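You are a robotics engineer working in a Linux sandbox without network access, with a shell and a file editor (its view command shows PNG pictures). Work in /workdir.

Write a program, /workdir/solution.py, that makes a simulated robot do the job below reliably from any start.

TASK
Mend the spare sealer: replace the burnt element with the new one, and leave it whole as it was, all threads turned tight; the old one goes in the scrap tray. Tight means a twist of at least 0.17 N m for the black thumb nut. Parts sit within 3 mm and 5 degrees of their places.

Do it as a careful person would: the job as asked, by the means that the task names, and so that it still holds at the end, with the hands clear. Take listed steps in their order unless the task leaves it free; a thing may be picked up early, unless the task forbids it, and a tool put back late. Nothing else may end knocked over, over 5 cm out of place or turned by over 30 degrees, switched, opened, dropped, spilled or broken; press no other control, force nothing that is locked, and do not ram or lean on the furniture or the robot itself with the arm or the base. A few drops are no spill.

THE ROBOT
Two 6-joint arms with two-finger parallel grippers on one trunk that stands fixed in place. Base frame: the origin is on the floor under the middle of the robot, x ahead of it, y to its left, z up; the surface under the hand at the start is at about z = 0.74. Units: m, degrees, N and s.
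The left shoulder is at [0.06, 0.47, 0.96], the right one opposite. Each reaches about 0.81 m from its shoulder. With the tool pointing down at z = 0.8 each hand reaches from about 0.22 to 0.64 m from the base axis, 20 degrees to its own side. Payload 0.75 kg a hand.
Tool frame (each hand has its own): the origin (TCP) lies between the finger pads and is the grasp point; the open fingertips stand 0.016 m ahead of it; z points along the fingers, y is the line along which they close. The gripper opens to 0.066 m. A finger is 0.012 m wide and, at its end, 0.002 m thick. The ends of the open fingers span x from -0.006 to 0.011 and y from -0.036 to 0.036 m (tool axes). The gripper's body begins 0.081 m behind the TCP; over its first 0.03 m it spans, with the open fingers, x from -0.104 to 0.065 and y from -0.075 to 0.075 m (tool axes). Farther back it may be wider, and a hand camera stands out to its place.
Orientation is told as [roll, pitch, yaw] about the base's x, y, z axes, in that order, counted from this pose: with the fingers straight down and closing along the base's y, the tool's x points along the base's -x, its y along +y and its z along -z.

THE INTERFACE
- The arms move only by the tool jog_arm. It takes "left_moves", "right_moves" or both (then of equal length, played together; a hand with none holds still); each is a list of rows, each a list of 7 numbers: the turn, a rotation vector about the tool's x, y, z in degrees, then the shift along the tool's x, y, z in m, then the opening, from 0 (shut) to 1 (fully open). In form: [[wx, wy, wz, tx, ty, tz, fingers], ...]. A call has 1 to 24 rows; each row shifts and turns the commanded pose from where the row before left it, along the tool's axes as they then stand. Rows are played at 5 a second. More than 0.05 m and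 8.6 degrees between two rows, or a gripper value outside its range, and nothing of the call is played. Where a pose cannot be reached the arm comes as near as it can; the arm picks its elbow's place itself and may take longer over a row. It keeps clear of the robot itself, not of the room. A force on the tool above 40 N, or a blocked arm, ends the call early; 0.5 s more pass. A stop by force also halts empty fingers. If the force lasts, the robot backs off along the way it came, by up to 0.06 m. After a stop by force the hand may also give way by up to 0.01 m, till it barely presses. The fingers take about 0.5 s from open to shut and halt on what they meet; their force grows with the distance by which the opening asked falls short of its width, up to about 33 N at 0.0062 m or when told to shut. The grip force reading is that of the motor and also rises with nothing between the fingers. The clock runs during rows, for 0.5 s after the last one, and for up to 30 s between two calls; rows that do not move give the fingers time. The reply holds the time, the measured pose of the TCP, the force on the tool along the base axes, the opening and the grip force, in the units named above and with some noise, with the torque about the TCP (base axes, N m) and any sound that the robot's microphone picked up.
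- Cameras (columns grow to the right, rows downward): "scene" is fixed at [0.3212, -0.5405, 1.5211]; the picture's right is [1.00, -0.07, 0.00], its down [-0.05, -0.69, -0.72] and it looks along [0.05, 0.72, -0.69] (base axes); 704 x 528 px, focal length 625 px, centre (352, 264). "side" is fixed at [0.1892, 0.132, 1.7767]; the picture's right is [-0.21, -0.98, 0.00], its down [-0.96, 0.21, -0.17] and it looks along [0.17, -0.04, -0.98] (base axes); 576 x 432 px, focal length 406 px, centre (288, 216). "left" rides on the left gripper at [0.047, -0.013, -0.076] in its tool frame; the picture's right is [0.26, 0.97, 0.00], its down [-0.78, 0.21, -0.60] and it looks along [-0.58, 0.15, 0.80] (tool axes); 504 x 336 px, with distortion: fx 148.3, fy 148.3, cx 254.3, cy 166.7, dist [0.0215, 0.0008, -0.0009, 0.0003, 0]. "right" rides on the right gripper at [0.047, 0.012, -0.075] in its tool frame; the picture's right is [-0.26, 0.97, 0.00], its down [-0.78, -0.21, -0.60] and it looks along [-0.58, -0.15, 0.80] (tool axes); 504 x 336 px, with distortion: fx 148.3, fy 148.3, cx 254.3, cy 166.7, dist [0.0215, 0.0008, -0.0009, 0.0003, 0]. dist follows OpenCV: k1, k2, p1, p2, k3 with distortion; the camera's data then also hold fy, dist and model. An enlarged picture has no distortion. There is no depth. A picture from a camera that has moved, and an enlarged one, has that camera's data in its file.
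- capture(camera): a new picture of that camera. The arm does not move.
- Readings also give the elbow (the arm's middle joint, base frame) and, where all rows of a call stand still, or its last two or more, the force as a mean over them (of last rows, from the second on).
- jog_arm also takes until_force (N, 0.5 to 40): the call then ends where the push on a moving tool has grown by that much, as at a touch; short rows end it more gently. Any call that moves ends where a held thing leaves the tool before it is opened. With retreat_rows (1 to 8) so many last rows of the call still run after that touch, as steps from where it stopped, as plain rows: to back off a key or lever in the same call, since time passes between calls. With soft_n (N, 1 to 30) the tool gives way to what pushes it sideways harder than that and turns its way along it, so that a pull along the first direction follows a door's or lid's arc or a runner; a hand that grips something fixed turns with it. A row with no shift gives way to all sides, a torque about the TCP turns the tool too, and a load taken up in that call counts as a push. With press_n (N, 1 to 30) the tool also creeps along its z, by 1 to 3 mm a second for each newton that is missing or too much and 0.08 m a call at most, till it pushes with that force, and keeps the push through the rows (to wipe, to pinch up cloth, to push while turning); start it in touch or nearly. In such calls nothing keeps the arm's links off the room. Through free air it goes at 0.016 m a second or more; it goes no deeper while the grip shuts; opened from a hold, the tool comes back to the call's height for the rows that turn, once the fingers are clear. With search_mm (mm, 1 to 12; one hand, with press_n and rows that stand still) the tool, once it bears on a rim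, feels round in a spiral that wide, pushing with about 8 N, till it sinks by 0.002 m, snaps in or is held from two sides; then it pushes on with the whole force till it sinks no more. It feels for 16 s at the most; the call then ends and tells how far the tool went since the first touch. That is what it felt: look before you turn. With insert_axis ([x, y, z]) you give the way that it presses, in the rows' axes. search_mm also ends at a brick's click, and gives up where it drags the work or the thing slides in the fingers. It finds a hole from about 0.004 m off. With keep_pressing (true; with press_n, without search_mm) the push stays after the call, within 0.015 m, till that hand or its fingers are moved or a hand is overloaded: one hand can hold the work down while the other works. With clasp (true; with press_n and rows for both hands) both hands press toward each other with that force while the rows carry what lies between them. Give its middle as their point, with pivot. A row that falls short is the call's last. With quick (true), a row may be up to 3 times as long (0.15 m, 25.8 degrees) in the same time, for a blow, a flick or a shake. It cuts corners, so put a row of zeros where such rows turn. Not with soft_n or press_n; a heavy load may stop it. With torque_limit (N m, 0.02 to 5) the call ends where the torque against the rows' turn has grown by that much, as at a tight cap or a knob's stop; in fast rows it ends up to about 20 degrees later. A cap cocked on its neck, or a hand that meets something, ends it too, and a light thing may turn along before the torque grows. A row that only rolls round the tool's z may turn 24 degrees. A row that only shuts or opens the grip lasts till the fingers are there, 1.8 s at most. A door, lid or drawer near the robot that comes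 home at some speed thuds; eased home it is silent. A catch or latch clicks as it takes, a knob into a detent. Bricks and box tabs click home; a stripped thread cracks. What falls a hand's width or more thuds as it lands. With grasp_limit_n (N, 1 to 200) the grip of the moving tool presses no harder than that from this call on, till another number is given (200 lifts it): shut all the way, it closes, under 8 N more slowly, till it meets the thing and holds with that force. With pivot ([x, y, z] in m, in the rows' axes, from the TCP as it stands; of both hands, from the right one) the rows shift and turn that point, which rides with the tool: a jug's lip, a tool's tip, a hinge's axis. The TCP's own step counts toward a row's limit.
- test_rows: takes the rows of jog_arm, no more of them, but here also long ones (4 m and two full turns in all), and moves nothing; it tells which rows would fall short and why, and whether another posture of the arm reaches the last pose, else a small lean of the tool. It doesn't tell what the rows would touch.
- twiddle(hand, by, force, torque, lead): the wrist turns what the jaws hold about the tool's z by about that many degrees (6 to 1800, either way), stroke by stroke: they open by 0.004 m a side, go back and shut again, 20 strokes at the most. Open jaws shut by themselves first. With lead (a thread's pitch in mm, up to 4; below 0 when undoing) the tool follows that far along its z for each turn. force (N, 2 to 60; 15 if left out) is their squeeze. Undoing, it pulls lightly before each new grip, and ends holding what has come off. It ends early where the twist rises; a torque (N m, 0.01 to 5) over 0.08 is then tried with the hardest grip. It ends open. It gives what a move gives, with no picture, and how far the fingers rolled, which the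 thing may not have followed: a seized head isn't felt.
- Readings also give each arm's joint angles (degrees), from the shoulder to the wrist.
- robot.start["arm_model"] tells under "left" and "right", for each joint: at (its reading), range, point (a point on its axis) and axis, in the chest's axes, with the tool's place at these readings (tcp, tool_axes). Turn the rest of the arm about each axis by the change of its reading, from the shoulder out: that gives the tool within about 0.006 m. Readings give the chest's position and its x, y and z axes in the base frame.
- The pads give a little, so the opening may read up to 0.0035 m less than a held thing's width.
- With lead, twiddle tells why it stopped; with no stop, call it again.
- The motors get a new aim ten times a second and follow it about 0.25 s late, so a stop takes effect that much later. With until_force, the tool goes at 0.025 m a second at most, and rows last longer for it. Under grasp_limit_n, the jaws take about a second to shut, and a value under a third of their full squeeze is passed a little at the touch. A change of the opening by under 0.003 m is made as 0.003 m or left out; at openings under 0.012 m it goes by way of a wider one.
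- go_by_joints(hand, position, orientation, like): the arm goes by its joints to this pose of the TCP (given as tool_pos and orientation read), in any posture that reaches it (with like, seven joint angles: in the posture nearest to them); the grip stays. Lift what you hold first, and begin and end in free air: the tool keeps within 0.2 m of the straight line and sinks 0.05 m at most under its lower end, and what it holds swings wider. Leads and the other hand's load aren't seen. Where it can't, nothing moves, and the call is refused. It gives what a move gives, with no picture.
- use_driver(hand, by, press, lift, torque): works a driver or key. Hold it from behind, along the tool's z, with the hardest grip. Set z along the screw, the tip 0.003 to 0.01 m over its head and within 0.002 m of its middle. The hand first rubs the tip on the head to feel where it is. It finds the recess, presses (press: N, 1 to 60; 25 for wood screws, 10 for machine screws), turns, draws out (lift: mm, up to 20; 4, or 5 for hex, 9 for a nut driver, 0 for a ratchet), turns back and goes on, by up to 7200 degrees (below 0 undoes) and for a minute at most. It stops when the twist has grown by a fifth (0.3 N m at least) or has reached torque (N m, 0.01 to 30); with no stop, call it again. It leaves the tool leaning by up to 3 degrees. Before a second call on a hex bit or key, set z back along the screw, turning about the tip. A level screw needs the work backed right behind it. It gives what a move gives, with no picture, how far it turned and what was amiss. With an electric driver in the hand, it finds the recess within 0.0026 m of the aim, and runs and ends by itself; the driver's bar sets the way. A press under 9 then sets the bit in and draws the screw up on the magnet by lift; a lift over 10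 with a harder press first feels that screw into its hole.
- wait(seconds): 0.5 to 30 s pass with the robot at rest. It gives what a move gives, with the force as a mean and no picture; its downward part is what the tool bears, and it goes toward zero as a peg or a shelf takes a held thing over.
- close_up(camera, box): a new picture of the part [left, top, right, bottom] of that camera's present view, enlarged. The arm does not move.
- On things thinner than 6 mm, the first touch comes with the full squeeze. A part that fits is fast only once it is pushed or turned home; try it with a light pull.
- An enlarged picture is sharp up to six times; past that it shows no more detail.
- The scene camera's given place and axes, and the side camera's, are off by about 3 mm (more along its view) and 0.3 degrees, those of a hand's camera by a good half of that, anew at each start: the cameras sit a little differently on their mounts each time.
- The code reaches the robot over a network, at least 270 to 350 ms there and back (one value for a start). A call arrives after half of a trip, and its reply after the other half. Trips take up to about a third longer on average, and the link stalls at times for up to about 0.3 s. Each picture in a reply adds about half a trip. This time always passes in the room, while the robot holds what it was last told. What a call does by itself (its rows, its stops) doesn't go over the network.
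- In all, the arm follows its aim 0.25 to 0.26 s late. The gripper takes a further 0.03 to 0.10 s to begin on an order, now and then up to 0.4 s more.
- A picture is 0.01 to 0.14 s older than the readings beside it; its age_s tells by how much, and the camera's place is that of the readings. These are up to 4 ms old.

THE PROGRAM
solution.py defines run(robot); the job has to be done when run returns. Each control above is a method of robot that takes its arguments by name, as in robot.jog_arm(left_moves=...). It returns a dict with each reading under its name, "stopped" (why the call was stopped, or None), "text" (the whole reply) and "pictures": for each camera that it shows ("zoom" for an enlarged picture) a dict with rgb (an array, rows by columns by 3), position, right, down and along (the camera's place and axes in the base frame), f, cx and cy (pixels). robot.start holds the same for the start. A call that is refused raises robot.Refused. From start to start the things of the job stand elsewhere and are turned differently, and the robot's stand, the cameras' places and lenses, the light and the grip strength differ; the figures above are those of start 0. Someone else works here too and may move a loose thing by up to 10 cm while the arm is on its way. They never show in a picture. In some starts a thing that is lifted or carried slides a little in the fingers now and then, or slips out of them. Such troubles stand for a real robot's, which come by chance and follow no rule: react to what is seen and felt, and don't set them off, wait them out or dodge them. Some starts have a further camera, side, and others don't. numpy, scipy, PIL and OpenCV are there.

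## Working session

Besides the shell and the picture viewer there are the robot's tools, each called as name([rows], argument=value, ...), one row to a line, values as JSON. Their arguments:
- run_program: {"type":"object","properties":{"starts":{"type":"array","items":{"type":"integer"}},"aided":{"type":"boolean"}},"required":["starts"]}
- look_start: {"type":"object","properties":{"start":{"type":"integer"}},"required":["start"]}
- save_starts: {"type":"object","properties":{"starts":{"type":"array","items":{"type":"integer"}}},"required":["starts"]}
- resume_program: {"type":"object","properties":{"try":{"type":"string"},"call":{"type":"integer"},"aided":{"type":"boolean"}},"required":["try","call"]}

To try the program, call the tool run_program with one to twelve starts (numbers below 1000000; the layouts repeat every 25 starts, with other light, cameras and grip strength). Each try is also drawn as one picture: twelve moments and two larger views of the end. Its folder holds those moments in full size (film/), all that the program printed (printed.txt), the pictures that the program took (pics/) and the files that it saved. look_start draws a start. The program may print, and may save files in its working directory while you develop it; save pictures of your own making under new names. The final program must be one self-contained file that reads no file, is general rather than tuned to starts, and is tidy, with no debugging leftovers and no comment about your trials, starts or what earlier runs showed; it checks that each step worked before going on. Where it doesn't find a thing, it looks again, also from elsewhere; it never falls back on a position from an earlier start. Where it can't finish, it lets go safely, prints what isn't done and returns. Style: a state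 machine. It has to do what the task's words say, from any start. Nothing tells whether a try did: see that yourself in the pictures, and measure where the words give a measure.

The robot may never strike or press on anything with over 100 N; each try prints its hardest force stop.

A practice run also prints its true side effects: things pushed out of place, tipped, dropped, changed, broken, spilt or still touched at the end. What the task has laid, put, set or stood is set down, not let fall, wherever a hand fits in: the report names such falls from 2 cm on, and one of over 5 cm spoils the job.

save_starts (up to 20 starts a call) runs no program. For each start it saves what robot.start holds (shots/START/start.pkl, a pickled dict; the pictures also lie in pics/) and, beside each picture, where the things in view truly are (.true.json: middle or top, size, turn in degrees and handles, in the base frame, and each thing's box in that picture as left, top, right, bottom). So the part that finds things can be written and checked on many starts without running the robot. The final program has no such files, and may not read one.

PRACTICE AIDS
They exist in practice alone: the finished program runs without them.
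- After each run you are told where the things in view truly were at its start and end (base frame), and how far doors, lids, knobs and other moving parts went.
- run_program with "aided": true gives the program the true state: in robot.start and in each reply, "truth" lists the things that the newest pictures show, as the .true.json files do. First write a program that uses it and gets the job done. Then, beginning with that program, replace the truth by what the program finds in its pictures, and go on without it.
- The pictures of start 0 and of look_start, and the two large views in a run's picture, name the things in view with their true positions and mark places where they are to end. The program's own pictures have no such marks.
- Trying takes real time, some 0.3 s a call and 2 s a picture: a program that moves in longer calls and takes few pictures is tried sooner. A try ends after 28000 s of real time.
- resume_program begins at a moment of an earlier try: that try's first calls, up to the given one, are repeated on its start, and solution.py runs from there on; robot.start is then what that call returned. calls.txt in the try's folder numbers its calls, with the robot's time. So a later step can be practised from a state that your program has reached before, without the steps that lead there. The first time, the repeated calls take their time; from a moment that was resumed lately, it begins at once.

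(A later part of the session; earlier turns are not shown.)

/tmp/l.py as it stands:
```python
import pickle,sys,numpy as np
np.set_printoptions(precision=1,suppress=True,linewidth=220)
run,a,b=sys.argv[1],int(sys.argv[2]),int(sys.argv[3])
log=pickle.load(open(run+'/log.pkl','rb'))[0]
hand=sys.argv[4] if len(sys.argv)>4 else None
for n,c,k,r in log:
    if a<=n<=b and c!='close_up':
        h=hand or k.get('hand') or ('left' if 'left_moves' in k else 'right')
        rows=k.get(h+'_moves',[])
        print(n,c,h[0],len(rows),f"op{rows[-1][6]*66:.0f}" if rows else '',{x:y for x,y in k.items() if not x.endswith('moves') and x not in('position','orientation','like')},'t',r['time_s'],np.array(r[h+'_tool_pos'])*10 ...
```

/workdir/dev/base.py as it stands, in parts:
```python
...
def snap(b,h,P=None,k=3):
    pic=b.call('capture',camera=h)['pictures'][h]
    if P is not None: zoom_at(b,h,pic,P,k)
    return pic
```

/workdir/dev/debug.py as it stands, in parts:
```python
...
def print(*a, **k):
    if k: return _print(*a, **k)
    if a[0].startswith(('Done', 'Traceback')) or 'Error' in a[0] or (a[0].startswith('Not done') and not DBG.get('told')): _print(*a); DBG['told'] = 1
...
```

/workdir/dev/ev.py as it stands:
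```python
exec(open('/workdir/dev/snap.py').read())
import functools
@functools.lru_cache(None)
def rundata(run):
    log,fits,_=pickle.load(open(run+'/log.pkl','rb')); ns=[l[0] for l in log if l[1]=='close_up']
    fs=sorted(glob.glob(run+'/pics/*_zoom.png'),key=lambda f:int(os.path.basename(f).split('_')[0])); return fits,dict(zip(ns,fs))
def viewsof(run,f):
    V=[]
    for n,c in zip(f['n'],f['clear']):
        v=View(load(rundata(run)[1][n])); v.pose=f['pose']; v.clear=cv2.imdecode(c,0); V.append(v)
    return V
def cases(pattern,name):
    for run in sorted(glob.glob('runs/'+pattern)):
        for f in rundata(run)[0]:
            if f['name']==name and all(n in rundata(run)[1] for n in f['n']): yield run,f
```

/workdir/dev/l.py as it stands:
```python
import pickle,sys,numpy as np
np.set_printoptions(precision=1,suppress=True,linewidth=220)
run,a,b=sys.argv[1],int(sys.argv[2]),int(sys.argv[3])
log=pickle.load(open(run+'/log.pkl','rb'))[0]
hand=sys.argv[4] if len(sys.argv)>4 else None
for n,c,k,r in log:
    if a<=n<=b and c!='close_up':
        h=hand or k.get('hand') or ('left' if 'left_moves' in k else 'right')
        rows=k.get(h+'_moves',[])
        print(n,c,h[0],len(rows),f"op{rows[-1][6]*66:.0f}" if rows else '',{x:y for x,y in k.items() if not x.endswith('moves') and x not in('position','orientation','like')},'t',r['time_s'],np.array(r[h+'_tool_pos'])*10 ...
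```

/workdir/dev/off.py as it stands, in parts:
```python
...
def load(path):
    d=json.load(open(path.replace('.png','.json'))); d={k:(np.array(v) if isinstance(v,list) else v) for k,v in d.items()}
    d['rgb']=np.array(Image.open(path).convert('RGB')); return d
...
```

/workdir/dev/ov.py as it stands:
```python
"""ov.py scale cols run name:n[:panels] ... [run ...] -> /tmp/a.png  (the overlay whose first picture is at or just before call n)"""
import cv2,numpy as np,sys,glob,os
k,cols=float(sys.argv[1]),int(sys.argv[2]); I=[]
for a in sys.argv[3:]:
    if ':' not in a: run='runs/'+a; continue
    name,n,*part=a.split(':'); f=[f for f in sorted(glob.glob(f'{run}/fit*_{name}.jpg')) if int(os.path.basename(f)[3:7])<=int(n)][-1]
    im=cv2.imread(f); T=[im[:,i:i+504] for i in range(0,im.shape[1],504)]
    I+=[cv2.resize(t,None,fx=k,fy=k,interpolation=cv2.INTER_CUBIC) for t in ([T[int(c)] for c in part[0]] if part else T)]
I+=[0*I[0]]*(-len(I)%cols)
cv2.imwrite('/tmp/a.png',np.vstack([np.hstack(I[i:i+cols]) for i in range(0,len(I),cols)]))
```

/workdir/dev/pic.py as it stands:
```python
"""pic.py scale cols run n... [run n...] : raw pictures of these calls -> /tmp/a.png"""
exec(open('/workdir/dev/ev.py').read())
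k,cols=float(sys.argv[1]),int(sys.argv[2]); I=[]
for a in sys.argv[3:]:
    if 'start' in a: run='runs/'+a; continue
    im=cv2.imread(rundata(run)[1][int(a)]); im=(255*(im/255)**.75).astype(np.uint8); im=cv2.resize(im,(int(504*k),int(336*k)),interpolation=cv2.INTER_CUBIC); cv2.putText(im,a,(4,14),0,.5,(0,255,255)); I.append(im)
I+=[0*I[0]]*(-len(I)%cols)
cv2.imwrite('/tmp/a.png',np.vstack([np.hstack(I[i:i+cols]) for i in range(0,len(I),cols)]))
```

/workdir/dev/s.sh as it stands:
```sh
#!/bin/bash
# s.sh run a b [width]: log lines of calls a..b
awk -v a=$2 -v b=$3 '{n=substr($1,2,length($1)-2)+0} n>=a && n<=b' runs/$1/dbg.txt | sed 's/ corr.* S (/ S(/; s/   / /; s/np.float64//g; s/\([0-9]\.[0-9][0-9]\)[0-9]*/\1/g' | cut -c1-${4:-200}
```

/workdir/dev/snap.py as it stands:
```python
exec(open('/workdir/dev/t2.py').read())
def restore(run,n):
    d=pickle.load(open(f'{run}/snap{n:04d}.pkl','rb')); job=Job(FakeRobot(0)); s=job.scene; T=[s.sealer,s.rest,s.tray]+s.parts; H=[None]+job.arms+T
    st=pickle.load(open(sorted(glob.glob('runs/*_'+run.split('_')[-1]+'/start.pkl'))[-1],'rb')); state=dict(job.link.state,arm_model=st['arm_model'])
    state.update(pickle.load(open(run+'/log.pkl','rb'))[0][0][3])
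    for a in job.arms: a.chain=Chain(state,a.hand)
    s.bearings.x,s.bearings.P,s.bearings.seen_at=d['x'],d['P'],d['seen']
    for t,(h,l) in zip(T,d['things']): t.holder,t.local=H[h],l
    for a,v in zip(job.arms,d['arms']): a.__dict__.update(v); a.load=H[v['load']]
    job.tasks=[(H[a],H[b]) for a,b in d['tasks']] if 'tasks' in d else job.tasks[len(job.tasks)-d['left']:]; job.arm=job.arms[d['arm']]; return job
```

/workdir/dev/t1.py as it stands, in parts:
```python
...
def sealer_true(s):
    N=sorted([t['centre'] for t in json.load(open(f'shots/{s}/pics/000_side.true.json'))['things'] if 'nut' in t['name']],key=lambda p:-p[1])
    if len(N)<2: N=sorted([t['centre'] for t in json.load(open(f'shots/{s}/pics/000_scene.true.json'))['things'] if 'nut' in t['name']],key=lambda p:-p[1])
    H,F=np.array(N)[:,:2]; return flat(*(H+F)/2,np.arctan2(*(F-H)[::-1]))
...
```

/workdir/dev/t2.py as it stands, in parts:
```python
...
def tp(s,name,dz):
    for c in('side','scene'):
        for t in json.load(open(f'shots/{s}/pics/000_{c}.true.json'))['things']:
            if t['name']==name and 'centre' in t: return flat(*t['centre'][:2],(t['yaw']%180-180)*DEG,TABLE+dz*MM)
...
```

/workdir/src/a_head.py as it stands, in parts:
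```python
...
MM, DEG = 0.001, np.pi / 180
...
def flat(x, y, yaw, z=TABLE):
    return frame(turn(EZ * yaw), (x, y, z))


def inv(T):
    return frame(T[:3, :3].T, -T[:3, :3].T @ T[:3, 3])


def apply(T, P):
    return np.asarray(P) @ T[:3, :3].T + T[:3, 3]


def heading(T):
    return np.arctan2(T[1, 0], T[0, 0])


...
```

```bash
cd /workdir && dev/s.sh 023_start25 335 425 170 | grep -v truth | head -70
```

```text
[336] sight left True 0.88 172 S(456.4 109.4 -93.2)
[336] see cover  True 0.96 266 n0/1 moved (-0.6 -0.1 -0.3 -0.3 0.1 0.0) sd (0.0 0.1 0.2) onS (0.6 0.1 57.2)
[341] sight left True 0.88 145 S(456.3 108.9 -93.3)
[341] see cover  True 0.99 258 n0/1 moved (1.8 0.1 0.4 -0.5 0.2 -0.0) sd (0.1 0.1 0.3) onS (-1.2 0.1 57.6)
[348] see cover held True 0.98 191 n0/1 moved (0.1 -0.6 0.1 0.1 -0.2 0.0) sd (0.1 0.1 0.3) onS (-1.9 -0.7 92.6)
[348] STATE set_down [('cover', 'strip rest')] t=686
[351] see cover held True 0.94 176 n2/3 moved (0.2 0.1 -3.8 -0.6 -4.6 -0.4) sd (0.0 0.1 0.3) onS (68.3 -103.6 134.0)
[351] sight left True 0.88 152 S(456.3 109.0 -93.2)
[351] track strip rest True 0.89 34 moved (0.6 -0.1 -0.0) onS (42.6 -141.8)
[355] see cover held True 0.95 185 n0/1 moved (0.4 0.1 0.0 0.1 -0.1 0.0) sd (0.0 0.1 0.3) onS (68.9 -101.9 45.3)
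[355] sight left True 0.88 56 S(456.4 109.2 -93.3)
[355] track strip rest False 0.57 8 moved (0.0 0.0 0.0) onS (42.8 -141.9)
[355] TROUBLE the strip rest is not where it was
[355] STATE back_off [('cover', 'strip rest')] t=694
[356] STATE search [('cover', 'strip rest')] t=698
[358] sight left True 0.92 52 S(456.5 109.4 -93.3)
[358] see strip rest  True 0.98 65 n0/1 moved (4.7 3.4 -0.3 0.0 -0.0 0.1) sd (0.2 0.2 0.4) onS (43.7 -142.4 -0.3)
[358] STATE set_down [('cover', 'strip rest')] t=702
[361] see cover held True 0.94 184 n0/1 moved (-0.2 0.3 -0.4 -0.1 0.1 -0.0) sd (0.0 0.1 0.3) onS (80.6 -132.6 127.6)
[361] sight left True 0.85 147 S(456.4 109.3 -93.2)
[361] track strip rest True 0.83 40 moved (-0.3 1.2 -0.0) onS (43.2 -141.2)
[365] see cover held True 0.97 190 n0/1 moved (0.1 -0.1 0.7 0.2 -0.2 -0.0) sd (0.0 0.1 0.3) onS (69.9 -100.9 47.7)
[365] sight left True 0.84 58 S(456.5 109.5 -93.2)
[365] track strip rest False 0.00 0 moved (0.0 0.0 0.0) onS (43.4 -141.2)
[365] TROUBLE the strip rest is not where it was
[365] STATE back_off [('cover', 'strip rest')] t=710
[366] STATE search [('cover', 'strip rest')] t=715
[368] sight left True 0.97 54 S(456.5 109.6 -93.3)
[368] see strip rest  True 0.91 49 n0/1 moved (4.0 2.9 -0.3 -0.0 -0.0 -0.3) sd (0.3 0.2 0.4) onS (43.5 -142.3 -0.3)
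[368] STATE set_down [('cover', 'strip rest')] t=718
[371] see cover held True 0.98 190 n1/2 moved (0.4 -0.1 -1.9 -0.1 -2.3 -0.1) sd (0.0 0.1 0.3) onS (69.7 -101.7 111.9)
[371] sight left True 0.82 128 S(456.4 109.6 -93.2)
[371] track strip rest True 0.00 0 moved (0.0 0.0 0.0) onS (43.4 -142.2)
[375] see cover held True 0.98 192 n0/1 moved (-0.0 0.2 -0.3 -0.1 -0.1 0.0) sd (0.0 0.1 0.3) onS (70.6 -101.4 46.0)
[375] sight left True 0.86 58 S(456.5 109.7 -93.2)
[375] track strip rest False 0.00 0 moved (0.0 0.0 0.0) onS (43.5 -142.2)
[375] TROUBLE the strip rest is not where it was
[375] STATE back_off [('cover', 'strip rest')] t=727
[376] STATE search [('cover', 'strip rest')] t=731
[378] sight left True 0.96 55 S(456.5 109.8 -93.3)
[378] see strip rest  True 0.93 50 n0/1 moved (4.0 3.8 -0.4 -0.0 -0.0 0.2) sd (0.3 0.3 0.4) onS (43.6 -142.4 -0.4)
[378] STATE set_down [('cover', 'strip rest')] t=735
[381] see cover held True 0.96 189 n0/1 moved (-0.3 -0.2 -0.1 -0.2 0.1 0.0) sd (0.0 0.1 0.3) onS (71.0 -101.4 138.2)
[381] sight left True 0.90 154 S(456.4 109.7 -93.2)
[381] track strip rest True 0.82 23 moved (-12.5 -0.1 -0.3) onS (30.9 -143.5)
[385] see cover held True 0.95 186 n0/1 moved (0.2 0.1 -0.0 0.3 -0.2 0.0) sd (0.0 0.1 0.3) onS (58.4 -103.4 47.3)
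[385] sight left True 0.87 56 S(456.5 109.8 -93.2)
[385] track strip rest False 0.00 0 moved (0.0 0.0 0.0) onS (31.0 -143.5)
[385] TROUBLE the strip rest is not where it was
[385] STATE back_off [('cover', 'strip rest')] t=744
[386] STATE search [('cover', 'strip rest')] t=748
[388] sight left True 0.98 52 S(456.5 110.0 -93.2)
[388] see strip rest  True 0.89 48 n0/1 moved (3.2 3.5 -0.2 -0.1 -0.0 2.1) sd (0.4 0.3 0.4) onS (42.4 -143.4 -0.2)
[388] STATE set_down [('cover', 'strip rest')] t=752
[391] see cover held True 0.97 191 n0/1 moved (0.1 0.3 0.4 0.2 -0.1 0.1) sd (0.0 0.1 0.3) onS (50.4 -134.7 128.0)
[391] sight left True 0.74 114 S(456.4 109.6 -93.3)
[391] track strip rest False 0.00 0 moved (0.0 0.0 0.0) onS (42.2 -143.3)
[391] TROUBLE the strip rest is not where it was
[391] STATE back_off [('cover', 'strip rest')] t=758
[391] STATE search [('cover', 'strip rest')] t=758
[393] sight left True 0.99 59 S(456.4 109.8 -93.3)
[393] see strip rest  True 0.94 59 n0/1 moved (5.2 4.3 -0.6 -0.0 0.0 -0.1) sd (0.2 0.3 0.4) onS (43.4 -142.8 -0.6)
[393] STATE set_down [('cover', 'strip rest')] t=764
[396] see cover held True 0.96 188 n0/1 moved (-0.2 -0.3 -0.5 -0.3 0.3 -0.2) sd (0.0 0.1 0.3) onS (70.3 -101.7 113.0)
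[396] sight left True 0.82 129 S(456.4 109.7 -93.2)
[396] track strip rest True 0.00 0 moved (0.0 0.0 0.0) onS (43.2 -142.8)
[400] see cover held True 0.96 188 n0/1 moved (0.2 0.2 0.3 0.1 -0.2 -0.0) sd (0.0 0.1 0.3) onS (69.1 -104.1 45.6)
[400] sight left True 0.85 56 S(456.3 109.8 -93.2)
[400] track strip rest False 0.00 0 moved (0.0 0.0 0.0) onS (43.4 -142.8)
[400] TROUBLE the strip rest is not where it was
```

```bash
cd /workdir && dev/s.sh 023_start31 375 410 400; python dev/l.py runs/023_start31 392 403
```

```text
[375] see cover held True 0.92 233 n0/1 moved (0.7 0.0 -1.0 -0.0 -0.2 0.1) sd (0.0 0.1 0.2) onS (6.1 -108.1 44.6)
[375] sight right True 0.95 131 S(476.7 -80.1 -102.3)
[375] track strip rest True 0.10 3 moved (0.0 0.0 0.0) onS (7.7 -152.1)
[382] sight right True 0.92 220 S(476.7 -80.1 -102.3)
[382] see cover  True 0.91 248 n0/1 moved (-0.3 -2.2 -0.5 -0.0 0.1 0.2) sd (0.0 0.1 0.2) onS (4.6 -108.0 15.5)
[382] truth new (284.0 -48.0 758.0) -100.0 0; cover (368.0 -63.0 761.0) -100.0 0; nut (336.0 -38.0 752.0) -152.0 0; nut (319.0 -75.0 752.0) -62.0 0
[382] STATE take [('burnt element', 'scrap tray')] t=764
[386] sight right True 0.86 175 S(476.9 -79.8 -102.4)
[386] see burnt element  True 0.87 212 n0/15 moved (0.0 0.1 -0.9 0.6 0.7 0.1) sd (0.1 0.1 0.3) onS (0.0 0.1 59.1)
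[391] sight right True 0.88 165 S(476.9 -80.0 -102.4)
[391] see burnt element  True 0.84 202 n0/15 moved (-0.2 -0.1 -0.4 0.8 0.1 0.0) sd (0.1 0.1 0.4) onS (-0.1 0.1 58.6)
[400] see burnt element held True 0.87 196 n6/7 moved (-0.1 0.5 0.6 1.0 -0.2 -0.2) sd (0.1 0.0 0.3) onS (0.3 -0.3 90.9)
[400] truth new (284.0 -48.0 758.0) -100.0 0; cover (368.0 -63.0 761.0) -100.0 0; nut (336.0 -38.0 752.0) -152.0 0; nut (319.0 -75.0 752.0) -62.0 0; bur (474.0 -83.0 835.0) -103.0 0
[400] STATE set_down [('burnt element', 'scrap tray')] t=787
[401] !! stopped in row 5 (right hand): the held thing left the tool; the commanded pose is now the measured one ['stopped in row 5 (right hand): the held thing left the tool; the commanded pose is now the measured one']
[402] TROUBLE the right hand was stopped in row 5 (right hand): the held thing left the tool; the commanded pose is now the measured one
[402] truth new (284.0 -48.0 758.0) -100.0 0; cover (368.0 -63.0 761.0) -100.0 0; nut (336.0 -38.0 752.0) -152.0 0; nut (319.0 -75.0 752.0) -62.0 0; bur (474.0 -83.0 835.0) -103.0 0
[402] STATE back_off [('burnt element', 'scrap tray')] t=794
[403] truth new (284.0 -48.0 758.0) -100.0 0; cover (368.0 -63.0 761.0) -100.0 0; nut (336.0 -38.0 752.0) -152.0 0; nut (319.0 -75.0 752.0) -62.0 0; bur (474.0 -83.0 835.0) -103.0 0
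[403] STATE search [('burnt element', 'scrap tray')] t=796
[405] sight right True 0.94 61 S(476.9 -80.4 -102.4)
[405] see burnt element  True 0.62 94 n2/8 moved (-14.6 1.2 -7.0 0.3 -6.1 0.4) sd (0.6 0.2 1.6) onS (-9.2 52.4 9.0)
[408] sight right True 0.88 86 S(476.8 -80.4 -102.4)
[408] see burnt element  False 0.58 146 n3/15 moved (7.9 0.2 -0.8 0.8 -1.0 -0.1) sd (0.2 0.1 0.9) onS (-1.4 53.2 9.0)
392 jog_arm r 3 op27 {} t 777.6 [ 468.5 -119.6  826.2] [ 1.3  0.5 76.6] F [-0.1  2.   3.1] T [-0.1, -0.01, -0.08] w 26.2 0.1 
393 jog_arm r 5 op27 {} t 779.6 [ 468.3 -119.7  811. ] [ 1.4  0.6 76.7] F [3.1 2.1 3.4] T [-0.14, 0.0, -0.09] w 26.2 0.1 
394 jog_arm r 2 op27 {} t 781.0 [ 467.6 -120.3  811.2] [ 1.3  0.5 76.7] F [10.3  9.9 -3.8] T [0.15, -0.08, 0.1] w 26.2 0.0 
395 jog_arm r 2 op0 {} t 782.4 [ 467.7 -120.4  811.4] [ 1.3  0.5 76.6] F [14.8 13.4 -0.4] T [-0.03, 0.14, 0.08] w 12.7 32.8 
396 jog_arm r 5 op0 {} t 784.2 [ 467.9 -120.8  820.1] [ 1.3  0.7 76.6] F [-0.2 -0.3 -7.3] T [0.08, -0.06, 0.06] w 12.7 32.7 
397 jog_arm r 9 op0 {} t 787.0 [ 467.6 -120.9  843.3] [ 1.4  0.7 76.6] F [ 0.3  0.4 -6.4] T [0.08, -0.03, 0.09] w 12.7 32.8 
401 jog_arm r 7 op0 {} t 792.9 [ 557.6 -162.2  884.6] [-7.   1.9 81.8] F [-11.1  -8.5  -1.9] T [0.05, -0.04, 0.09] w 0.0 24.3 stopped in row 5 (right hand): the held thing left the tool; the commanded pose is now the measured one
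402 go_by_joints r 0  {'hand': 'right'} t 794.0 [ 557.1 -162.   884.5] [-6.9  1.8 81.7] F [-4.7 -3.8 -2.5] T [0.03, -0.14, -0.04] w 0.0 24.0 
403 jog_arm r 2 op10 {} t 795.7 [ 556.8 -162.7  885.1] [-6.9  2.  81.7] F [ 3.2  0.9 -1.2] T [0.02, 0.14, 0.01] w 10.0 0.0 
```

```bash
cd /workdir && ls shots | tr '\n' ' '; cat dev/t2.py; cat dev/mock.py; ls dev
```

```text
0 1 10 11 2 3 4 5 6 7 8 9 exec(open('/workdir/dev/t1.py').read())
for f in('d_arm','e_scene','f_room','g_job'): exec(open(f'/workdir/src/{f}.py').read())
class FakeRobot:
    def go_by_joints(s,**k): return {}
    def __init__(s,n): s.start=pickle.load(open(f'shots/{n}/start.pkl','rb'))
def tp(s,name,dz):
    for c in('side','scene'):
        for t in json.load(open(f'shots/{s}/pics/000_{c}.true.json'))['things']:
            if t['name']==name and 'centre' in t: return flat(*t['centre'][:2],(t['yaw']%180-180)*DEG,TABLE+dz*MM)
def world(n):
    J=Job(FakeRobot(n)); S=J.scene; S.bearings.begin(sealer_true(n))
    S.rest.put(tp(n,'strip rest',0)); S.tray.put(tp(n,'scrap tray',0)); S.new.put(tp(n,'new element',16),S.rest); return J
np.set_printoptions(precision=1,suppress=True,linewidth=200)
"""Offline smoke test: ideal arms, oracle vision. mock.py seed... ; seeds <12 are the saved layouts; env EV=move|slip"""
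exec(open('/workdir/dev/t2.py').read())
import traceback, io, contextlib
say=lambda *a:0
BASE=pickle.load(open('shots/0/start.pkl','rb'))
def layout(n,rng):
    if n<12: return sealer_true(n),tp(n,'strip rest',0),tp(n,'scrap tray',0)
    S=flat(rng.uniform(.42,.49),rng.choice([-1,1])*rng.uniform(.03,.15),rng.uniform(-106,-70)*DEG)
    return S,flat(*apply(S,(rng.uniform(-.06,.065),-rng.uniform(.122,.152),0))[:2],heading(S)+rng.uniform(-12,12)*DEG),flat(*apply(S,(rng.uniform(-.025,.025),rng.uniform(.102,.12),0))[:2],heading(S)+rng.uniform(-7,7)*DEG)
class Mock:
    class Refused(Exception): pass
    def __init__(s,n,ev):
        s.rng=rng=np.random.default_rng(n); s.start=dict(BASE); s.t=0; s.n=0; s.ev=ev; s.notes=[]
        S,R,T=layout(n,rng); s.true={'sealer':S,'strip rest':R,'scrap tray':T,'new element':R@shift(0,-.044,.016),'cover':S@shift(z=.0575),'burnt element':S@shift(z=.06),'front nut':S@shift(.1,0,.0665),'rear nut':S@shift(-.1,0,.0665)}
        s.turns={'front nut':0.,'rear nut':0.}; s.ch={h:Chain(BASE,h) for h in HANDS}; s.q={h:np.array(BASE[h+'_joint angles'])[s.ch[h].used]*DEG for h in HANDS}
        s.err={h:rng.normal(size=6)*np.array([1,.5,.7,2.7,1.5,1.6])*DEG for h in HANDS}
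        for h,y in zip(HANDS,(.17,-.17)): s.q[h]=s.ch[h].posture(pointing_down(np.array([.33,.6*S[1,3]+y,1.03+.25*y]),np.pi),np.zeros(6))[0]
        s.cmd={h:s.ch[h].pose(s.q[h]) for h in HANDS}; s.w={h:66. for h in HANDS}; s.held={h:None for h in HANDS}; s.tq={h:0 for h in HANDS}; s.force=200; s.when=rng.integers(0,8); s.after=rng.integers(1,30); s.carried=0; s.start.update(s.reply())
    def goto(s,h,T):
        c=s.ch[h]; q,ok=c.solve(T,s.q[h]); ok=ok and (q>c.range[:,0]-.05).all() and (q<c.range[:,1]+.05).all(); s.cmd[h]=T
        if ok: sag,play=c.trail(q-c.trail(q)[0]); s.q[h]=np.clip(s.q[h],q-sag-play,q-sag+play)
        return ok
    def reply(s,stopped=None,text=''):
        s.n+=1; r=dict(stopped=stopped,text=text,time_s=s.t)
        if s.n>4000: raise RuntimeError('endless')
        for h in HANDS:
            T=s.ch[h].pose(s.q[h]); a=np.zeros(7); a[s.ch[h].used]=s.q[h]/DEG
            r.update({h+'_tool_pos':T[:3,3],h+'_orientation':Rotation.from_matrix(T[:3,:3]*(-1,1,-1)).as_euler('xyz',degrees=True),h+'_joint angles':a,h+'_grip_width':s.w[h]*MM,h+'_grasp_force':min(33,s.force),h+'_wrist_torque':np.array([0,0,s.tq[h]]),h+'_contact_force':np.zeros(3)})
        return r
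    def go_by_joints(s,hand,position,orientation,like): s.goto(hand,read_pose(position,orientation)); return s.reply()
    def wait(s,seconds): return s.reply()
    def drop(s,h):
        name=s.held[h][0]; s.held[h]=None; T=s.true[name]; P=apply(inv(s.true['sealer']),T[:3,3])/MM; nut='nut' in name
        if name in s.turns: return
        if abs(P[1])<2 and abs(abs(P[0])-100*nut)<2:
            s.true[name]=s.true['sealer']@shift(np.sign(P[0])*.1*nut,0,.0713 if nut else .0575 if name=='cover' else .06)
            if nut: s.turns[name]=6.
            return
        z=0
        for k,box,zz in(('sealer',BODY,48),('strip rest',REST,5 if nut else 16),('scrap tray',TRAY,4)):
            Q=apply(inv(s.true[k]),T[:3,3])[:2]/MM
            if (Q>box[0][:2]).all() and (Q<box[1][:2]).all(): z=zz
        if z==48 and abs(P[1])<18: T=shift(*s.true['sealer'][:3,1]*(np.sign(P[1])*18-P[1])*MM)@T
        s.true[name]=flat(*T[:2,3],heading(T),TABLE+z*MM)
    def jog_arm(s,left_moves=None,right_moves=None,**k):
        h='left' if left_moves else 'right'; rows=left_moves or right_moves; s.force=k.get('grasp_limit_n',s.force); s.t+=.5; assert len(rows)<=24
        for r in rows: assert np.linalg.norm(r[3:6])<=.05 and np.linalg.norm(r[:3])<=8.6,r
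        for r in rows:
            A=s.ch[h].pose(s.q[h]+s.err[h]); s.t+=.2
            if not s.goto(h,s.cmd[h]@twist(np.r_[r[3:6],np.array(r[:3])*DEG])): return s.reply(text='out of reach')
            T=s.ch[h].pose(s.q[h]+s.err[h]); op=r[6]*66
            if s.held[h] and op>s.w[h]+1: s.drop(h)
            if s.held[h]:
                name,L=s.held[h]
                if name in s.turns:
                    s.turns[name]+=untwist(T@inv(A))[5]/2/np.pi
                    if s.turns[name]<-.005 and 'torque_limit' in k: s.turns[name]=0; return s.reply('stopped: the torque grew')
                    s.tq[h]=.15+(s.turns[name]<=0)*.02*min(33,s.force); s.turns[name]=max(0,s.turns[name]); s.true[name][2,3]=TABLE+(66.5+.8*min(6,s.turns[name]))*MM
                    up=(T@L)[2,3]-s.true[name][2,3]
                    if s.turns[name]>6 and up>.001: del s.turns[name]
                    else: s.q[h]=s.ch[h].solve(shift(z=-up)@T,s.q[h])[0]-s.err[h]
                else:
                    s.true[name]=T@L; s.carried+=(8-len(s.job.tasks)==s.when)
                    if s.ev=='slip' and s.carried==s.after: s.ev=None; s.drop(h); s.w[h]=0; s.notes.append(f'slip {name} {apply(inv(s.true["sealer"]),s.true[name][:3,3])/MM}'); return s.reply('the held thing left the tool')
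                continue
            s.w[h]=op
            for p in s.job.scene.parts:
                L=inv(T)@s.true[p.name]; P=apply(inv(L),(.004,0,.013))/MM
                if op<2*p.box[1,1] and abs(P[0])<p.box[1,0] and abs(P[1])<8 and -9<P[2]<p.box[1,2]: s.held[h]=p.name,L; s.w[h]=2*p.box[1,1]-.7; break
        return s.reply()
    def disturb(s):
        if s.ev=='move' and 8-len(s.job.tasks)==s.when and not s.job.missing and not s.job.uncalibrated:
            s.ev=None; part,goal=s.job.tasks[0]; name=os.environ.get('WHAT') or (goal.name if s.job.scene.mounted(part) else s.rng.choice([part.name,'strip rest'])); th={t.name:t for t in [s.job.scene.sealer,s.job.scene.rest,s.job.scene.tray]+s.job.scene.parts}
            group=[name]+[p.name for p in s.job.scene.parts if p.holder is th[name]]
            for _ in range(300):
                a=s.rng.uniform(0,7); D=shift(*s.rng.uniform(.03,.1)*np.array([np.cos(a),np.sin(a)]),TABLE-s.true[name][2,3])
                W=np.vstack([apply(D@s.true[g],th[g].wire) for g in group])
                if W[:,0].min()>.2 and W[:,0].max()<.66 and all(box_distance(apply(inv(s.true[o]),W)*(1,1,0),[t.box*(1,1,0)])>.008 for o,t in th.items() if o not in group):
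                    for g in group: s.true[g]=D@s.true[g]
                    s.notes.append(f'moved {name} to {s.true[name][:2,3]/MM}'); return
class V:
    def __init__(s,pose): s.pose=pose; s.clear=np.zeros(1)
    def hide(s,*a): pass
    def shows(s,p): P=apply(inv(s.pose),p); return P[2]>.02 and abs(P[0])<1.7*P[2] and abs(P[1])<1.13*P[2]
def oracle(thing,views,near):
    T=M.true[thing.name]
    if views and not any(views[0].shows(p) for p in apply(T,thing.corners)): return None
    return flat(*T[:2,3],heading(near),T[2,3]) if thing.is_nut else T if T[:3,0]@near[:3,0]>0 else T@spin(np.pi*EZ)
def mfit(self,thing,views,guesses,prior,least=0):
    T=oracle(thing,views,guesses[0]) if guesses else None; thing.seen=T is not None and min(gap(T,g) for g in guesses)<.008; return T if thing.seen else None
def msight(self,arm,views,model,guess=None):
    model(np.array([0,-.1,.2])); T=M.true['sealer']
    if gap(T,self.sealer.pose if guess is None else guess)>.01: return False
    arm.error=np.r_[M.err[arm.hand],np.zeros(6)]; self.begin(T); return True
def mcand(self,thing,views,near,span,turns):
    T=oracle(thing,views,near); return [T] if T is not None and np.abs(T-near)[:2,3].max()<span else []
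def mstand(s,t,v,g):
    T=mfit(s,t,v,g,0)
    if T is not None: t.put(T)
Scene.fit_stand=mstand
Scene.fit,Bearings.sight,Scene.candidates,Scene.fixed_views=mfit,msight,mcand,lambda s:[]
Arm.look=lambda s,points=():M.disturb() or [V(s.pose@s.mount)]; Arm.fit_mount=lambda s:True
if __name__=='__main__':
  for n in [k for a in sys.argv[1:] for k in (range(*map(int,a.split(':'))) if ':' in a else [int(a)])]:
    M=Mock(n,os.environ.get('EV')); t=time.time(); out=io.StringIO(); lay=' '.join(f'{M.true[k][:2,3]/MM}{heading(M.true[k])/DEG:.0f}' for k in('sealer','strip rest','scrap tray'))
    with contextlib.redirect_stdout(out):
        try: M.job=Job(M); M.job.run()
        except Exception: print(traceback.format_exc()[-900:])
    L=out.getvalue().split('\n'); ok=any(l.startswith('Done') for l in L); L=[l for l in dict.fromkeys(L) if l and not l.startswith(('Done','Not done'))]
    if not ok or not os.environ.get('Q'): print(n,'OK' if ok else 'FAIL '+lay,f'{M.t:.0f}s cpu {time.time()-t:.0f}',*M.notes,'|',' | '.join(L),flush=True)
ba.py
base.py
cal.py
debug.py
e1.py
e10.py
e11.py
e12.py
e2.py
e3.py
e4.py
e5.py
e6.py
e7.py
e8.py
e9.py
ed.py
ev.py
kin.py
l.py
lifts.py
mock.py
mounts.py
off.py
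ov.py
p.py
pic.py
replay.py
s.sh
snap.py
t1.py
t2.py
t3.py
tr.sh
tt.sh
vis.py
x2.py
```

```bash
cd /workdir && python dev/pic.py 1 2 023_start31 405 407 408 411 && ls runs/023_start31/pics | sed -n '170,200p' | tr '\n' ' '; ls runs/023_start31/film
```

```text
285_zoom.png 286_zoom.json 286_zoom.png 291_zoom.json 291_zoom.png 292_zoom.json 292_zoom.png 297_zoom.json 297_zoom.png 298_zoom.json 298_zoom.png 307_zoom.json 307_zoom.png 308_zoom.json 308_zoom.png 318_zoom.json 318_zoom.png 319_zoom.json 319_zoom.png 324_zoom.json 324_zoom.png 325_zoom.json 325_zoom.png 333_zoom.json 333_zoom.png 334_zoom.json 334_zoom.png 339_zoom.json 339_zoom.png 340_zoom.json 340_zoom.png 00_0s.png
01_29s.png
02_67s.png
03_100s.png
04_162s.png
05_203s.png
06_294s.png
07_374s.png
08_521s.png
09_644s.png
10_842s.png
11_891s.png
```

View /tmp/a.png

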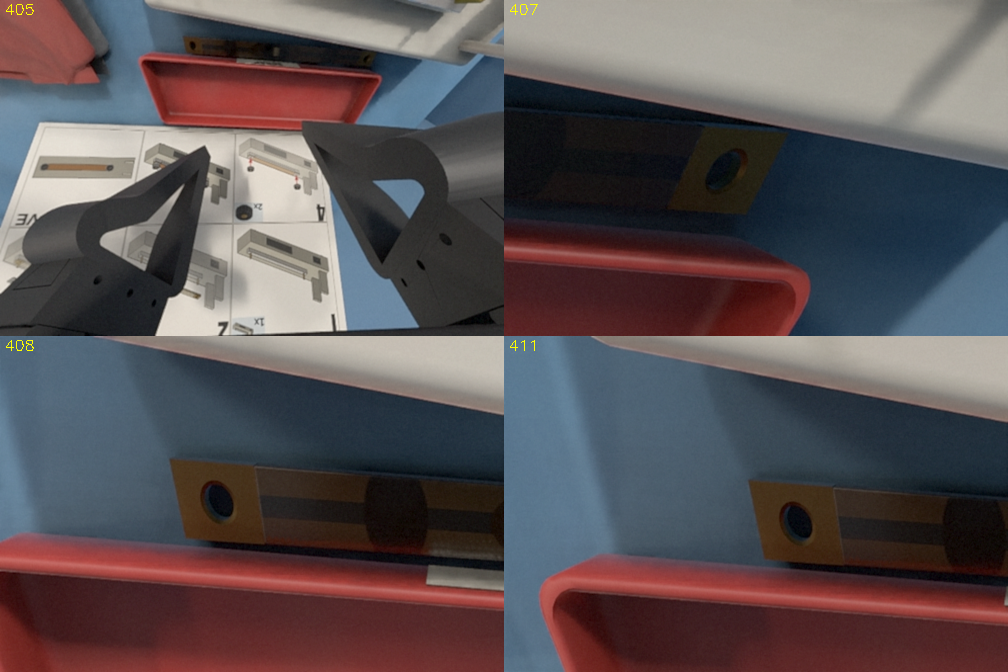

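```bash
cd /workdir && cat > /tmp/a.py <<'E'
exec(open('/workdir/dev/t2.py').read())
for n in range(12):
    S=sealer_true(n); out=[]
    for k in('scrap tray','strip rest'):
        T=inv(S)@tp(n,k,0); out+=[T[0,3]/MM,T[1,3]/MM,(heading(T)/DEG+90)%180-90]
    L=[t for c in('side','scene') if os.path.exists(f'shots/{n}/pics/000_{c}.true.json') for t in json.load(open(f'shots/{n}/pics/000_{c}.true.json'))['things']]
    print(n,S[:2,3]/MM,round(heading(S)/DEG),np.array(out))
print({t['name']:t.get('size') for t in L})
E
python - <<'E'
import os
exec(open('/tmp/a.py').read())
E
```

```text
0 [454.5 102. ] -94 [  17.6  114.9    3.7   41.5 -145.1    3.7]
1 [449.5 -35. ] -98 [  16.5  115.8    5.8   55.2 -138.3   -0.2]
2 [475.  62.] -87 [  -8.4  109.7    6.6   -2.5 -141.1   15.6]
3 [472.5  52. ] -72 [  11.9  105.9   -5.8  -34.3 -146.    -4.8]
4 [ 480.  -100.5] -80 [  11.8  112.6   -6.8  -29.1 -136.    -8.8]
5 [470.  57.] -91 [  24.8  119.3    2.6   66.3 -132.3    6.6]
6 [475.5 -82.5] -102 [  19.2  101.     3.4    6.1 -150.7    2.4]
7 [468.5  48. ] -89 [   3.8  117.5   -1.9  -52.8 -119.7   -2.9]
8 [434.   90.5] -78 [  -2.9  118.     1.4   -0.9 -126.4   -2.6]
9 [485.5 124. ] -79 [  -3.7  109.3    2.7  -32.1 -135.8    9.7]
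10 [471.   94.5] -75 [   2.1  117.5   -1.1  -93.6 -130.1  -13.1]
11 [466.5 -94. ] -91 [   7.2  122.6   -3.1  -41.  -135.1   -6.1]
{'spare sealer': [0.3, 0.072, 0.112], 'new element': [0.218, 0.014, 0.005], 'jaw cover': [0.218, 0.02, 0.009], 'black thumb nut': [0.025, 0.024, 0.014], 'scrap tray': [0.27, 0.075, 0.026], 'spare sealer arm': None, 'strip rest': [0.14, 0.12, 0.016], 'folded red t-shirt': [0.215, 0.244, 0.021], 'folded grey t-shirt': [0.215, 0.244, 0.021], 'yellow t-shirt': None}
```

```bash
cd /workdir && cat > /tmp/a.py <<'E'
import os
exec(open('/workdir/dev/t2.py').read())
im=np.full((3*330,4*400,3),255,np.uint8)
for n in range(12):
    S=sealer_true(n)
    L={t['name']:t for c in('side','scene') if os.path.exists(f'shots/{n}/pics/000_{c}.true.json') for t in json.load(open(f'shots/{n}/pics/000_{c}.true.json'))['things'] if 'centre' in t}
    o=np.array([n%4*400+200,n//4*330+320])
    px=lambda P:(np.c_[-P[:,1],-P[:,0]]*330+o).astype(np.int32)
    for k,t in L.items():
        if t.get('size') is None or 'nut' in k: continue
        P=apply(flat(*t['centre'][:2],t['yaw']*DEG),np.array([(1,1,0),(1,-1,0),(-1,-1,0),(-1,1,0)])*t['size']/2)
        cv2.polylines(im,[px(P)],True,(0,0,200) if 'shirt' in k else (0,0,0),1)
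    for y in(.47,-.47): cv2.circle(im,tuple(px(np.array([[.06,y]]))[0].tolist()),3,(255,0,0),-1); cv2.ellipse(im,tuple(px(np.array([[.06,y]]))[0].tolist()),(195,195),0,270 if y>0 else 200,340 if y>0 else 270,(255,150,150),1)
    cv2.putText(im,str(n),tuple((o+(0,-20)).tolist()),0,.6,(0,0,0),1)
    print(n,[k for k in L if 'shirt' in k or k not in('spare sealer','new element','jaw cover','black thumb nut','scrap tray','strip rest')])
cv2.imwrite('/tmp/a.png',im)
E
python /tmp/a.py
```

```text
0 ['spare sealer arm', 'folded red t-shirt', 'folded grey t-shirt', 'sealer leaflet', 'yellow t-shirt']
1 ['spare sealer arm', 'folded red t-shirt', 'folded grey t-shirt']
2 ['burnt element', 'spare sealer arm', 'folded red t-shirt', 'folded grey t-shirt', 'yellow t-shirt']
3 ['burnt element', 'spare sealer arm', 'folded red t-shirt', 'folded grey t-shirt']
4 ['spare sealer arm', 'folded red t-shirt', 'folded grey t-shirt']
5 ['spare sealer arm', 'folded red t-shirt', 'folded grey t-shirt']
6 ['spare sealer arm', 'folded red t-shirt', 'folded grey t-shirt', 'sealer leaflet', 'yellow t-shirt']
7 ['spare sealer arm', 'folded red t-shirt', 'folded grey t-shirt', 'yellow t-shirt']
8 ['spare sealer arm', 'folded red t-shirt', 'folded grey t-shirt']
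9 ['spare sealer arm', 'folded red t-shirt', 'folded grey t-shirt']
10 ['spare sealer arm', 'folded red t-shirt', 'folded grey t-shirt']
11 ['spare sealer arm', 'folded red t-shirt', 'folded grey t-shirt', 'yellow t-shirt']
```

View /tmp/a.png

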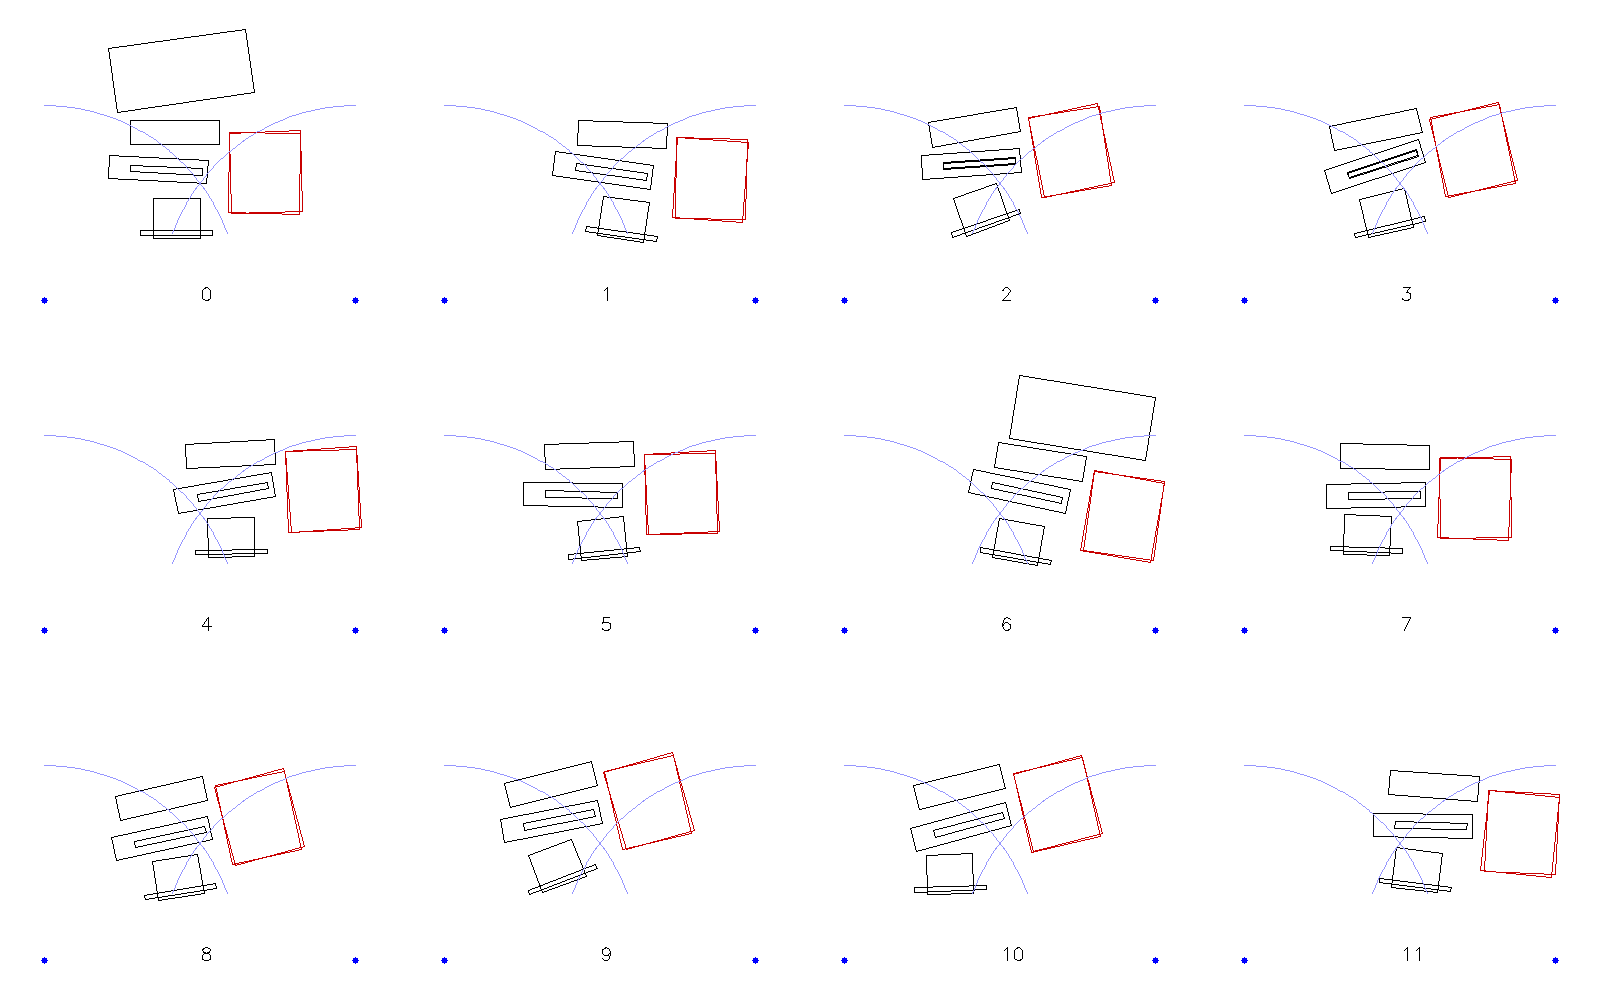

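```bash
cd /workdir && ls runs/023_start31 | grep -v -E "^(fit|snap)" | tr '\n' ' '; echo; for f in $(grep -l "held thing left" runs/*/dbg.txt); do d=$(dirname $f); echo "== $d"; grep -E "STATE|TROUBLE.*held thing|see .* held" $f | grep -B2 "TROUBLE" | cut -c1-150; done; echo; echo slides; grep -E "see .* held True" runs/02[123]*/dbg.txt | awk '{for(i=1;i<=NF;i++) if($i=="moved"){x=substr($(i+1),2)+0; z=$(i+3)+0; p=$(i+5)+0; if(x*x>9||z*z>7||p*p>7) print $1,$3,$4,x,z,p}}' | sed 's/runs.//; s/.dbg.txt//' | head -50
```

```text
calls.txt dbg.txt film film.png log.pkl pics printed.txt solution.py start.pkl 
== runs/016_start0
[318]   see rear nut held True 0.90 40 n1 moved (0.0 0.2 0.3 0.0 0.4 0.0) sd (0.6 0.4 0.7) onS (26.0 -141.5 24.1)
[324] STATE take [('cover', 'strip rest')] t=655
[339] TROUBLE the left hand was stopped: stopped in row 6 (left hand): the held thing left the tool; the commanded pose is now the measured one
== runs/016_start4
[377]   see rear nut held True 0.86 36 n4 moved (1.4 -0.3 0.7 0.1 -0.8 -0.0) sd (1.5 0.3 0.9) onS (-57.5 -135.0 35.1)
[383] STATE take [('cover', 'strip rest')] t=724
[396] TROUBLE the right hand was stopped: stopped in row 6 (right hand): the held thing left the tool; the commanded pose is now the measured one
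== runs/020_start0
[821]   see front nut held True 0.99 42 n0/1 moved (0.6 0.5 0.2 -0.0 0.2 0.0) sd (0.8 0.4 1.0) onS (99.6 -0.3 71.6)
[825] STATE tighten [('front nut', 'sealer')] t=1438
[980] TROUBLE the left hand was stopped: stopped in row 17 (left hand): the held thing left the tool; the commanded pose is now the measured one
--
[1030] STATE back_off [('front nut', 'sealer')] t=1858
[1032] STATE tighten [('front nut', 'sealer')] t=1862
[1208] TROUBLE the left hand was stopped: stopped in row 18 (left hand): the held thing left the tool; the commanded pose is now the measured one
== runs/021_start6
[547]   see new element held True 0.91 210 n0/1 moved (-0.3 0.0 0.2 0.2 -0.1 -0.2) sd (0.1 0.1 0.3) onS (-0.9 0.4 60.0)
[552] STATE take [('cover', 'sealer')] t=953
[566] TROUBLE the right hand was stopped in row 9 (right hand): the held thing left the tool; the commanded pose is now the measured one
--
[568] STATE search [('cover', 'sealer')] t=978
[572] STATE take [('cover', 'sealer')] t=978
[588] TROUBLE the right hand was stopped in row 9 (right hand): the held thing left the tool; the commanded pose is now the measured one
== runs/022_start25
[316]   see rear nut held True 0.83 36 n3/18 moved (0.6 0.4 -1.0 0.1 -4.5 0.0) sd (0.6 0.4 0.8) onS (6.2 -150.8 33.7)
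[322] STATE take [('cover', 'strip rest')] t=658
[336] TROUBLE the left hand was stopped in row 8 (left hand): the held thing left the tool; the commanded pose is now the measured one
--
[371] STATE take [('burnt element', 'scrap tray')] t=721
[385] STATE set_down [('burnt element', 'scrap tray')] t=740
[387] TROUBLE the left hand was stopped in row 4 (left hand): the held thing left the tool; the commanded pose is now the measured one
== runs/022_start34
[320]   see rear nut held True 0.84 36 n9/18 moved (0.2 -0.2 -1.4 -0.1 0.2 0.0) sd (0.7 0.4 1.1) onS (-65.5 -144.6 32.8)
[326] STATE take [('cover', 'strip rest')] t=685
[343] TROUBLE the left hand was stopped in row 3 (left hand): the held thing left the tool; the commanded pose is now the measured one
== runs/023_start31
[400]   see burnt element held True 0.87 196 n6/7 moved (-0.1 0.5 0.6 1.0 -0.2 -0.2) sd (0.1 0.0 0.3) onS (0.3 -0.3 90.9)
[400] STATE set_down [('burnt element', 'scrap tray')] t=787
[402] TROUBLE the right hand was stopped in row 5 (right hand): the held thing left the tool; the commanded pose is now the measured one

slides
021_start0:[337] rear nut 0.6 -0.1 -3.2
021_start0:[482] new element -6.7 -2.1 -0.9
021_start0:[491] new element -6.3 -0.9 -1.1
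021_start0:[499] new element -7.4 1.5 1.2
021_start0:[504] new element -5.8 -2.4 -0.2
021_start10:[324] rear nut -1.2 0.9 3.2
021_start10:[339] rear nut 1.5 -1 -4.9
021_start10:[383] cover held 0.8 -2.5 -6.1
021_start10:[443] new element -0.8 -3.3 -3.6
021_start10:[451] new element -3.4 -2.1 0.2
021_start11:[443] new element 0.9 0.1 -2.8
021_start2:[324] rear nut -0.4 1 2.9
021_start2:[328] rear nut 1.3 0.8 -4.2
021_start3:[337] rear nut -2 -0.9 8.9
021_start3:[341] rear nut 0.8 0.5 -3.8
021_start3:[395] burnt element 4.7 1.6 -0.1
021_start3:[443] new element -3.3 -3.7 1
021_start3:[450] new element 2.8 3.8 -0.5
021_start3:[796] front nut -0.2 -3 -0.6
021_start5:[328] rear nut 0.2 -0.1 -2.9
021_start5:[438] new element -7.3 -1.5 -0.5
021_start5:[443] new element 7.6 -0.2 -0.8
021_start5:[456] new element -6.1 -1.2 -0.7
021_start5:[461] new element 6.3 -0.8 -0.6
021_start5:[474] new element -6.3 -1.1 -0.6
021_start5:[479] new element 7.2 -0.2 -1.7
021_start5:[619] rear nut -3.8 -1.6 1.1
021_start6:[400] cover held 0.6 -2.5 -4.7
021_start6:[472] new element -0.7 -3.6 1.9
021_start7:[314] rear nut 2.6 1 -6.9
021_start7:[323] rear nut -1.1 -1.6 2.9
021_start7:[379] burnt element 4 2.1 -0.3
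021_start9:[311] rear nut 0.9 -0.3 -3.7
022_start25:[316] rear nut 0.6 -1 -4.5
022_start28:[314] rear nut 1.2 0.4 -3.9
022_start32:[314] rear nut 0.2 0.4 -3
022_start32:[318] rear nut -1 -0.9 3.5
022_start34:[316] rear nut -0.9 0.4 2.7
022_start34:[528] rear nut 0.6 -2.9 -1.3
022_start34:[693] front nut -1.3 -1.7 3.2
023_start25:[322] rear nut 2.2 -0.6 -8.7
023_start25:[326] rear nut -2.4 1.6 10.4
023_start25:[351] cover held 0.2 -3.8 -4.6
023_start25:[549] rear nut 1 1 -3.1
023_start33:[312] rear nut 0.7 0.9 -4.1
023_start33:[476] rear nut -1.2 -1.3 3.1
023_start35:[408] burnt element 0.2 -3.5 0.9
023_start35:[695] front nut 1 -0.7 -3.7
023_start35:[699] front nut -2.2 0.5 9.4
023_start52:[321] rear nut 1.9 0.5 -7.7
```

```bash
cd /workdir && cat dev/ev.py | head -40; cat > /tmp/a.py <<'E'
exec(open('/workdir/dev/snap.py').read())
import os
run='runs/023_start25'
log,fits,_=pickle.load(open(run+'/log.pkl','rb'))
print([(f['n'],round(f['share'],2)) for f in fits if f['name']=='strip rest'])
E
python /tmp/a.py; python dev/ov.py 1 3 023_start25 strip:349 strip:353 strip:359 strip:379 strip:389 strip:358
```

```text
exec(open('/workdir/dev/snap.py').read())
import functools
@functools.lru_cache(None)
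def rundata(run):
    log,fits,_=pickle.load(open(run+'/log.pkl','rb')); ns=[l[0] for l in log if l[1]=='close_up']
    fs=sorted(glob.glob(run+'/pics/*_zoom.png'),key=lambda f:int(os.path.basename(f).split('_')[0])); return fits,dict(zip(ns,fs))
def viewsof(run,f):
    V=[]
    for n,c in zip(f['n'],f['clear']):
        v=View(load(rundata(run)[1][n])); v.pose=f['pose']; v.clear=cv2.imdecode(c,0); V.append(v)
    return V
def cases(pattern,name):
    for run in sorted(glob.glob('runs/'+pattern)):
        for f in rundata(run)[0]:
            if f['name']==name and all(n in rundata(run)[1] for n in f['n']): yield run,f
[([30], np.float64(0.92)), ([178], np.float64(0.93)), ([182], np.float64(0.88)), ([321], np.float64(0.93)), ([325], np.float64(0.93)), ([350], np.float64(0.89)), ([354], np.float64(0.57)), ([358], np.float64(0.98)), ([360], np.float64(0.83)), ([364], np.float64(0.0)), ([368], np.float64(0.91)), ([370], np.float64(0.0)), ([374], np.float64(0.0)), ([378], np.float64(0.93)), ([380], np.float64(0.82)), ([384], np.float64(0.0)), ([388], np.float64(0.89)), ([390], np.float64(0.0)), ([393], np.float64(0.94)), ([395], np.float64(0.0)), ([399], np.float64(0.0)), ([403], np.float64(0.98)), ([405], np.float64(0.83)), ([409], np.float64(0.0)), ([413], np.float64(1.0)), ([415], np.float64(0.82)), ([419], np.float64(0.79)), ([746], np.float64(0.94))]
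```

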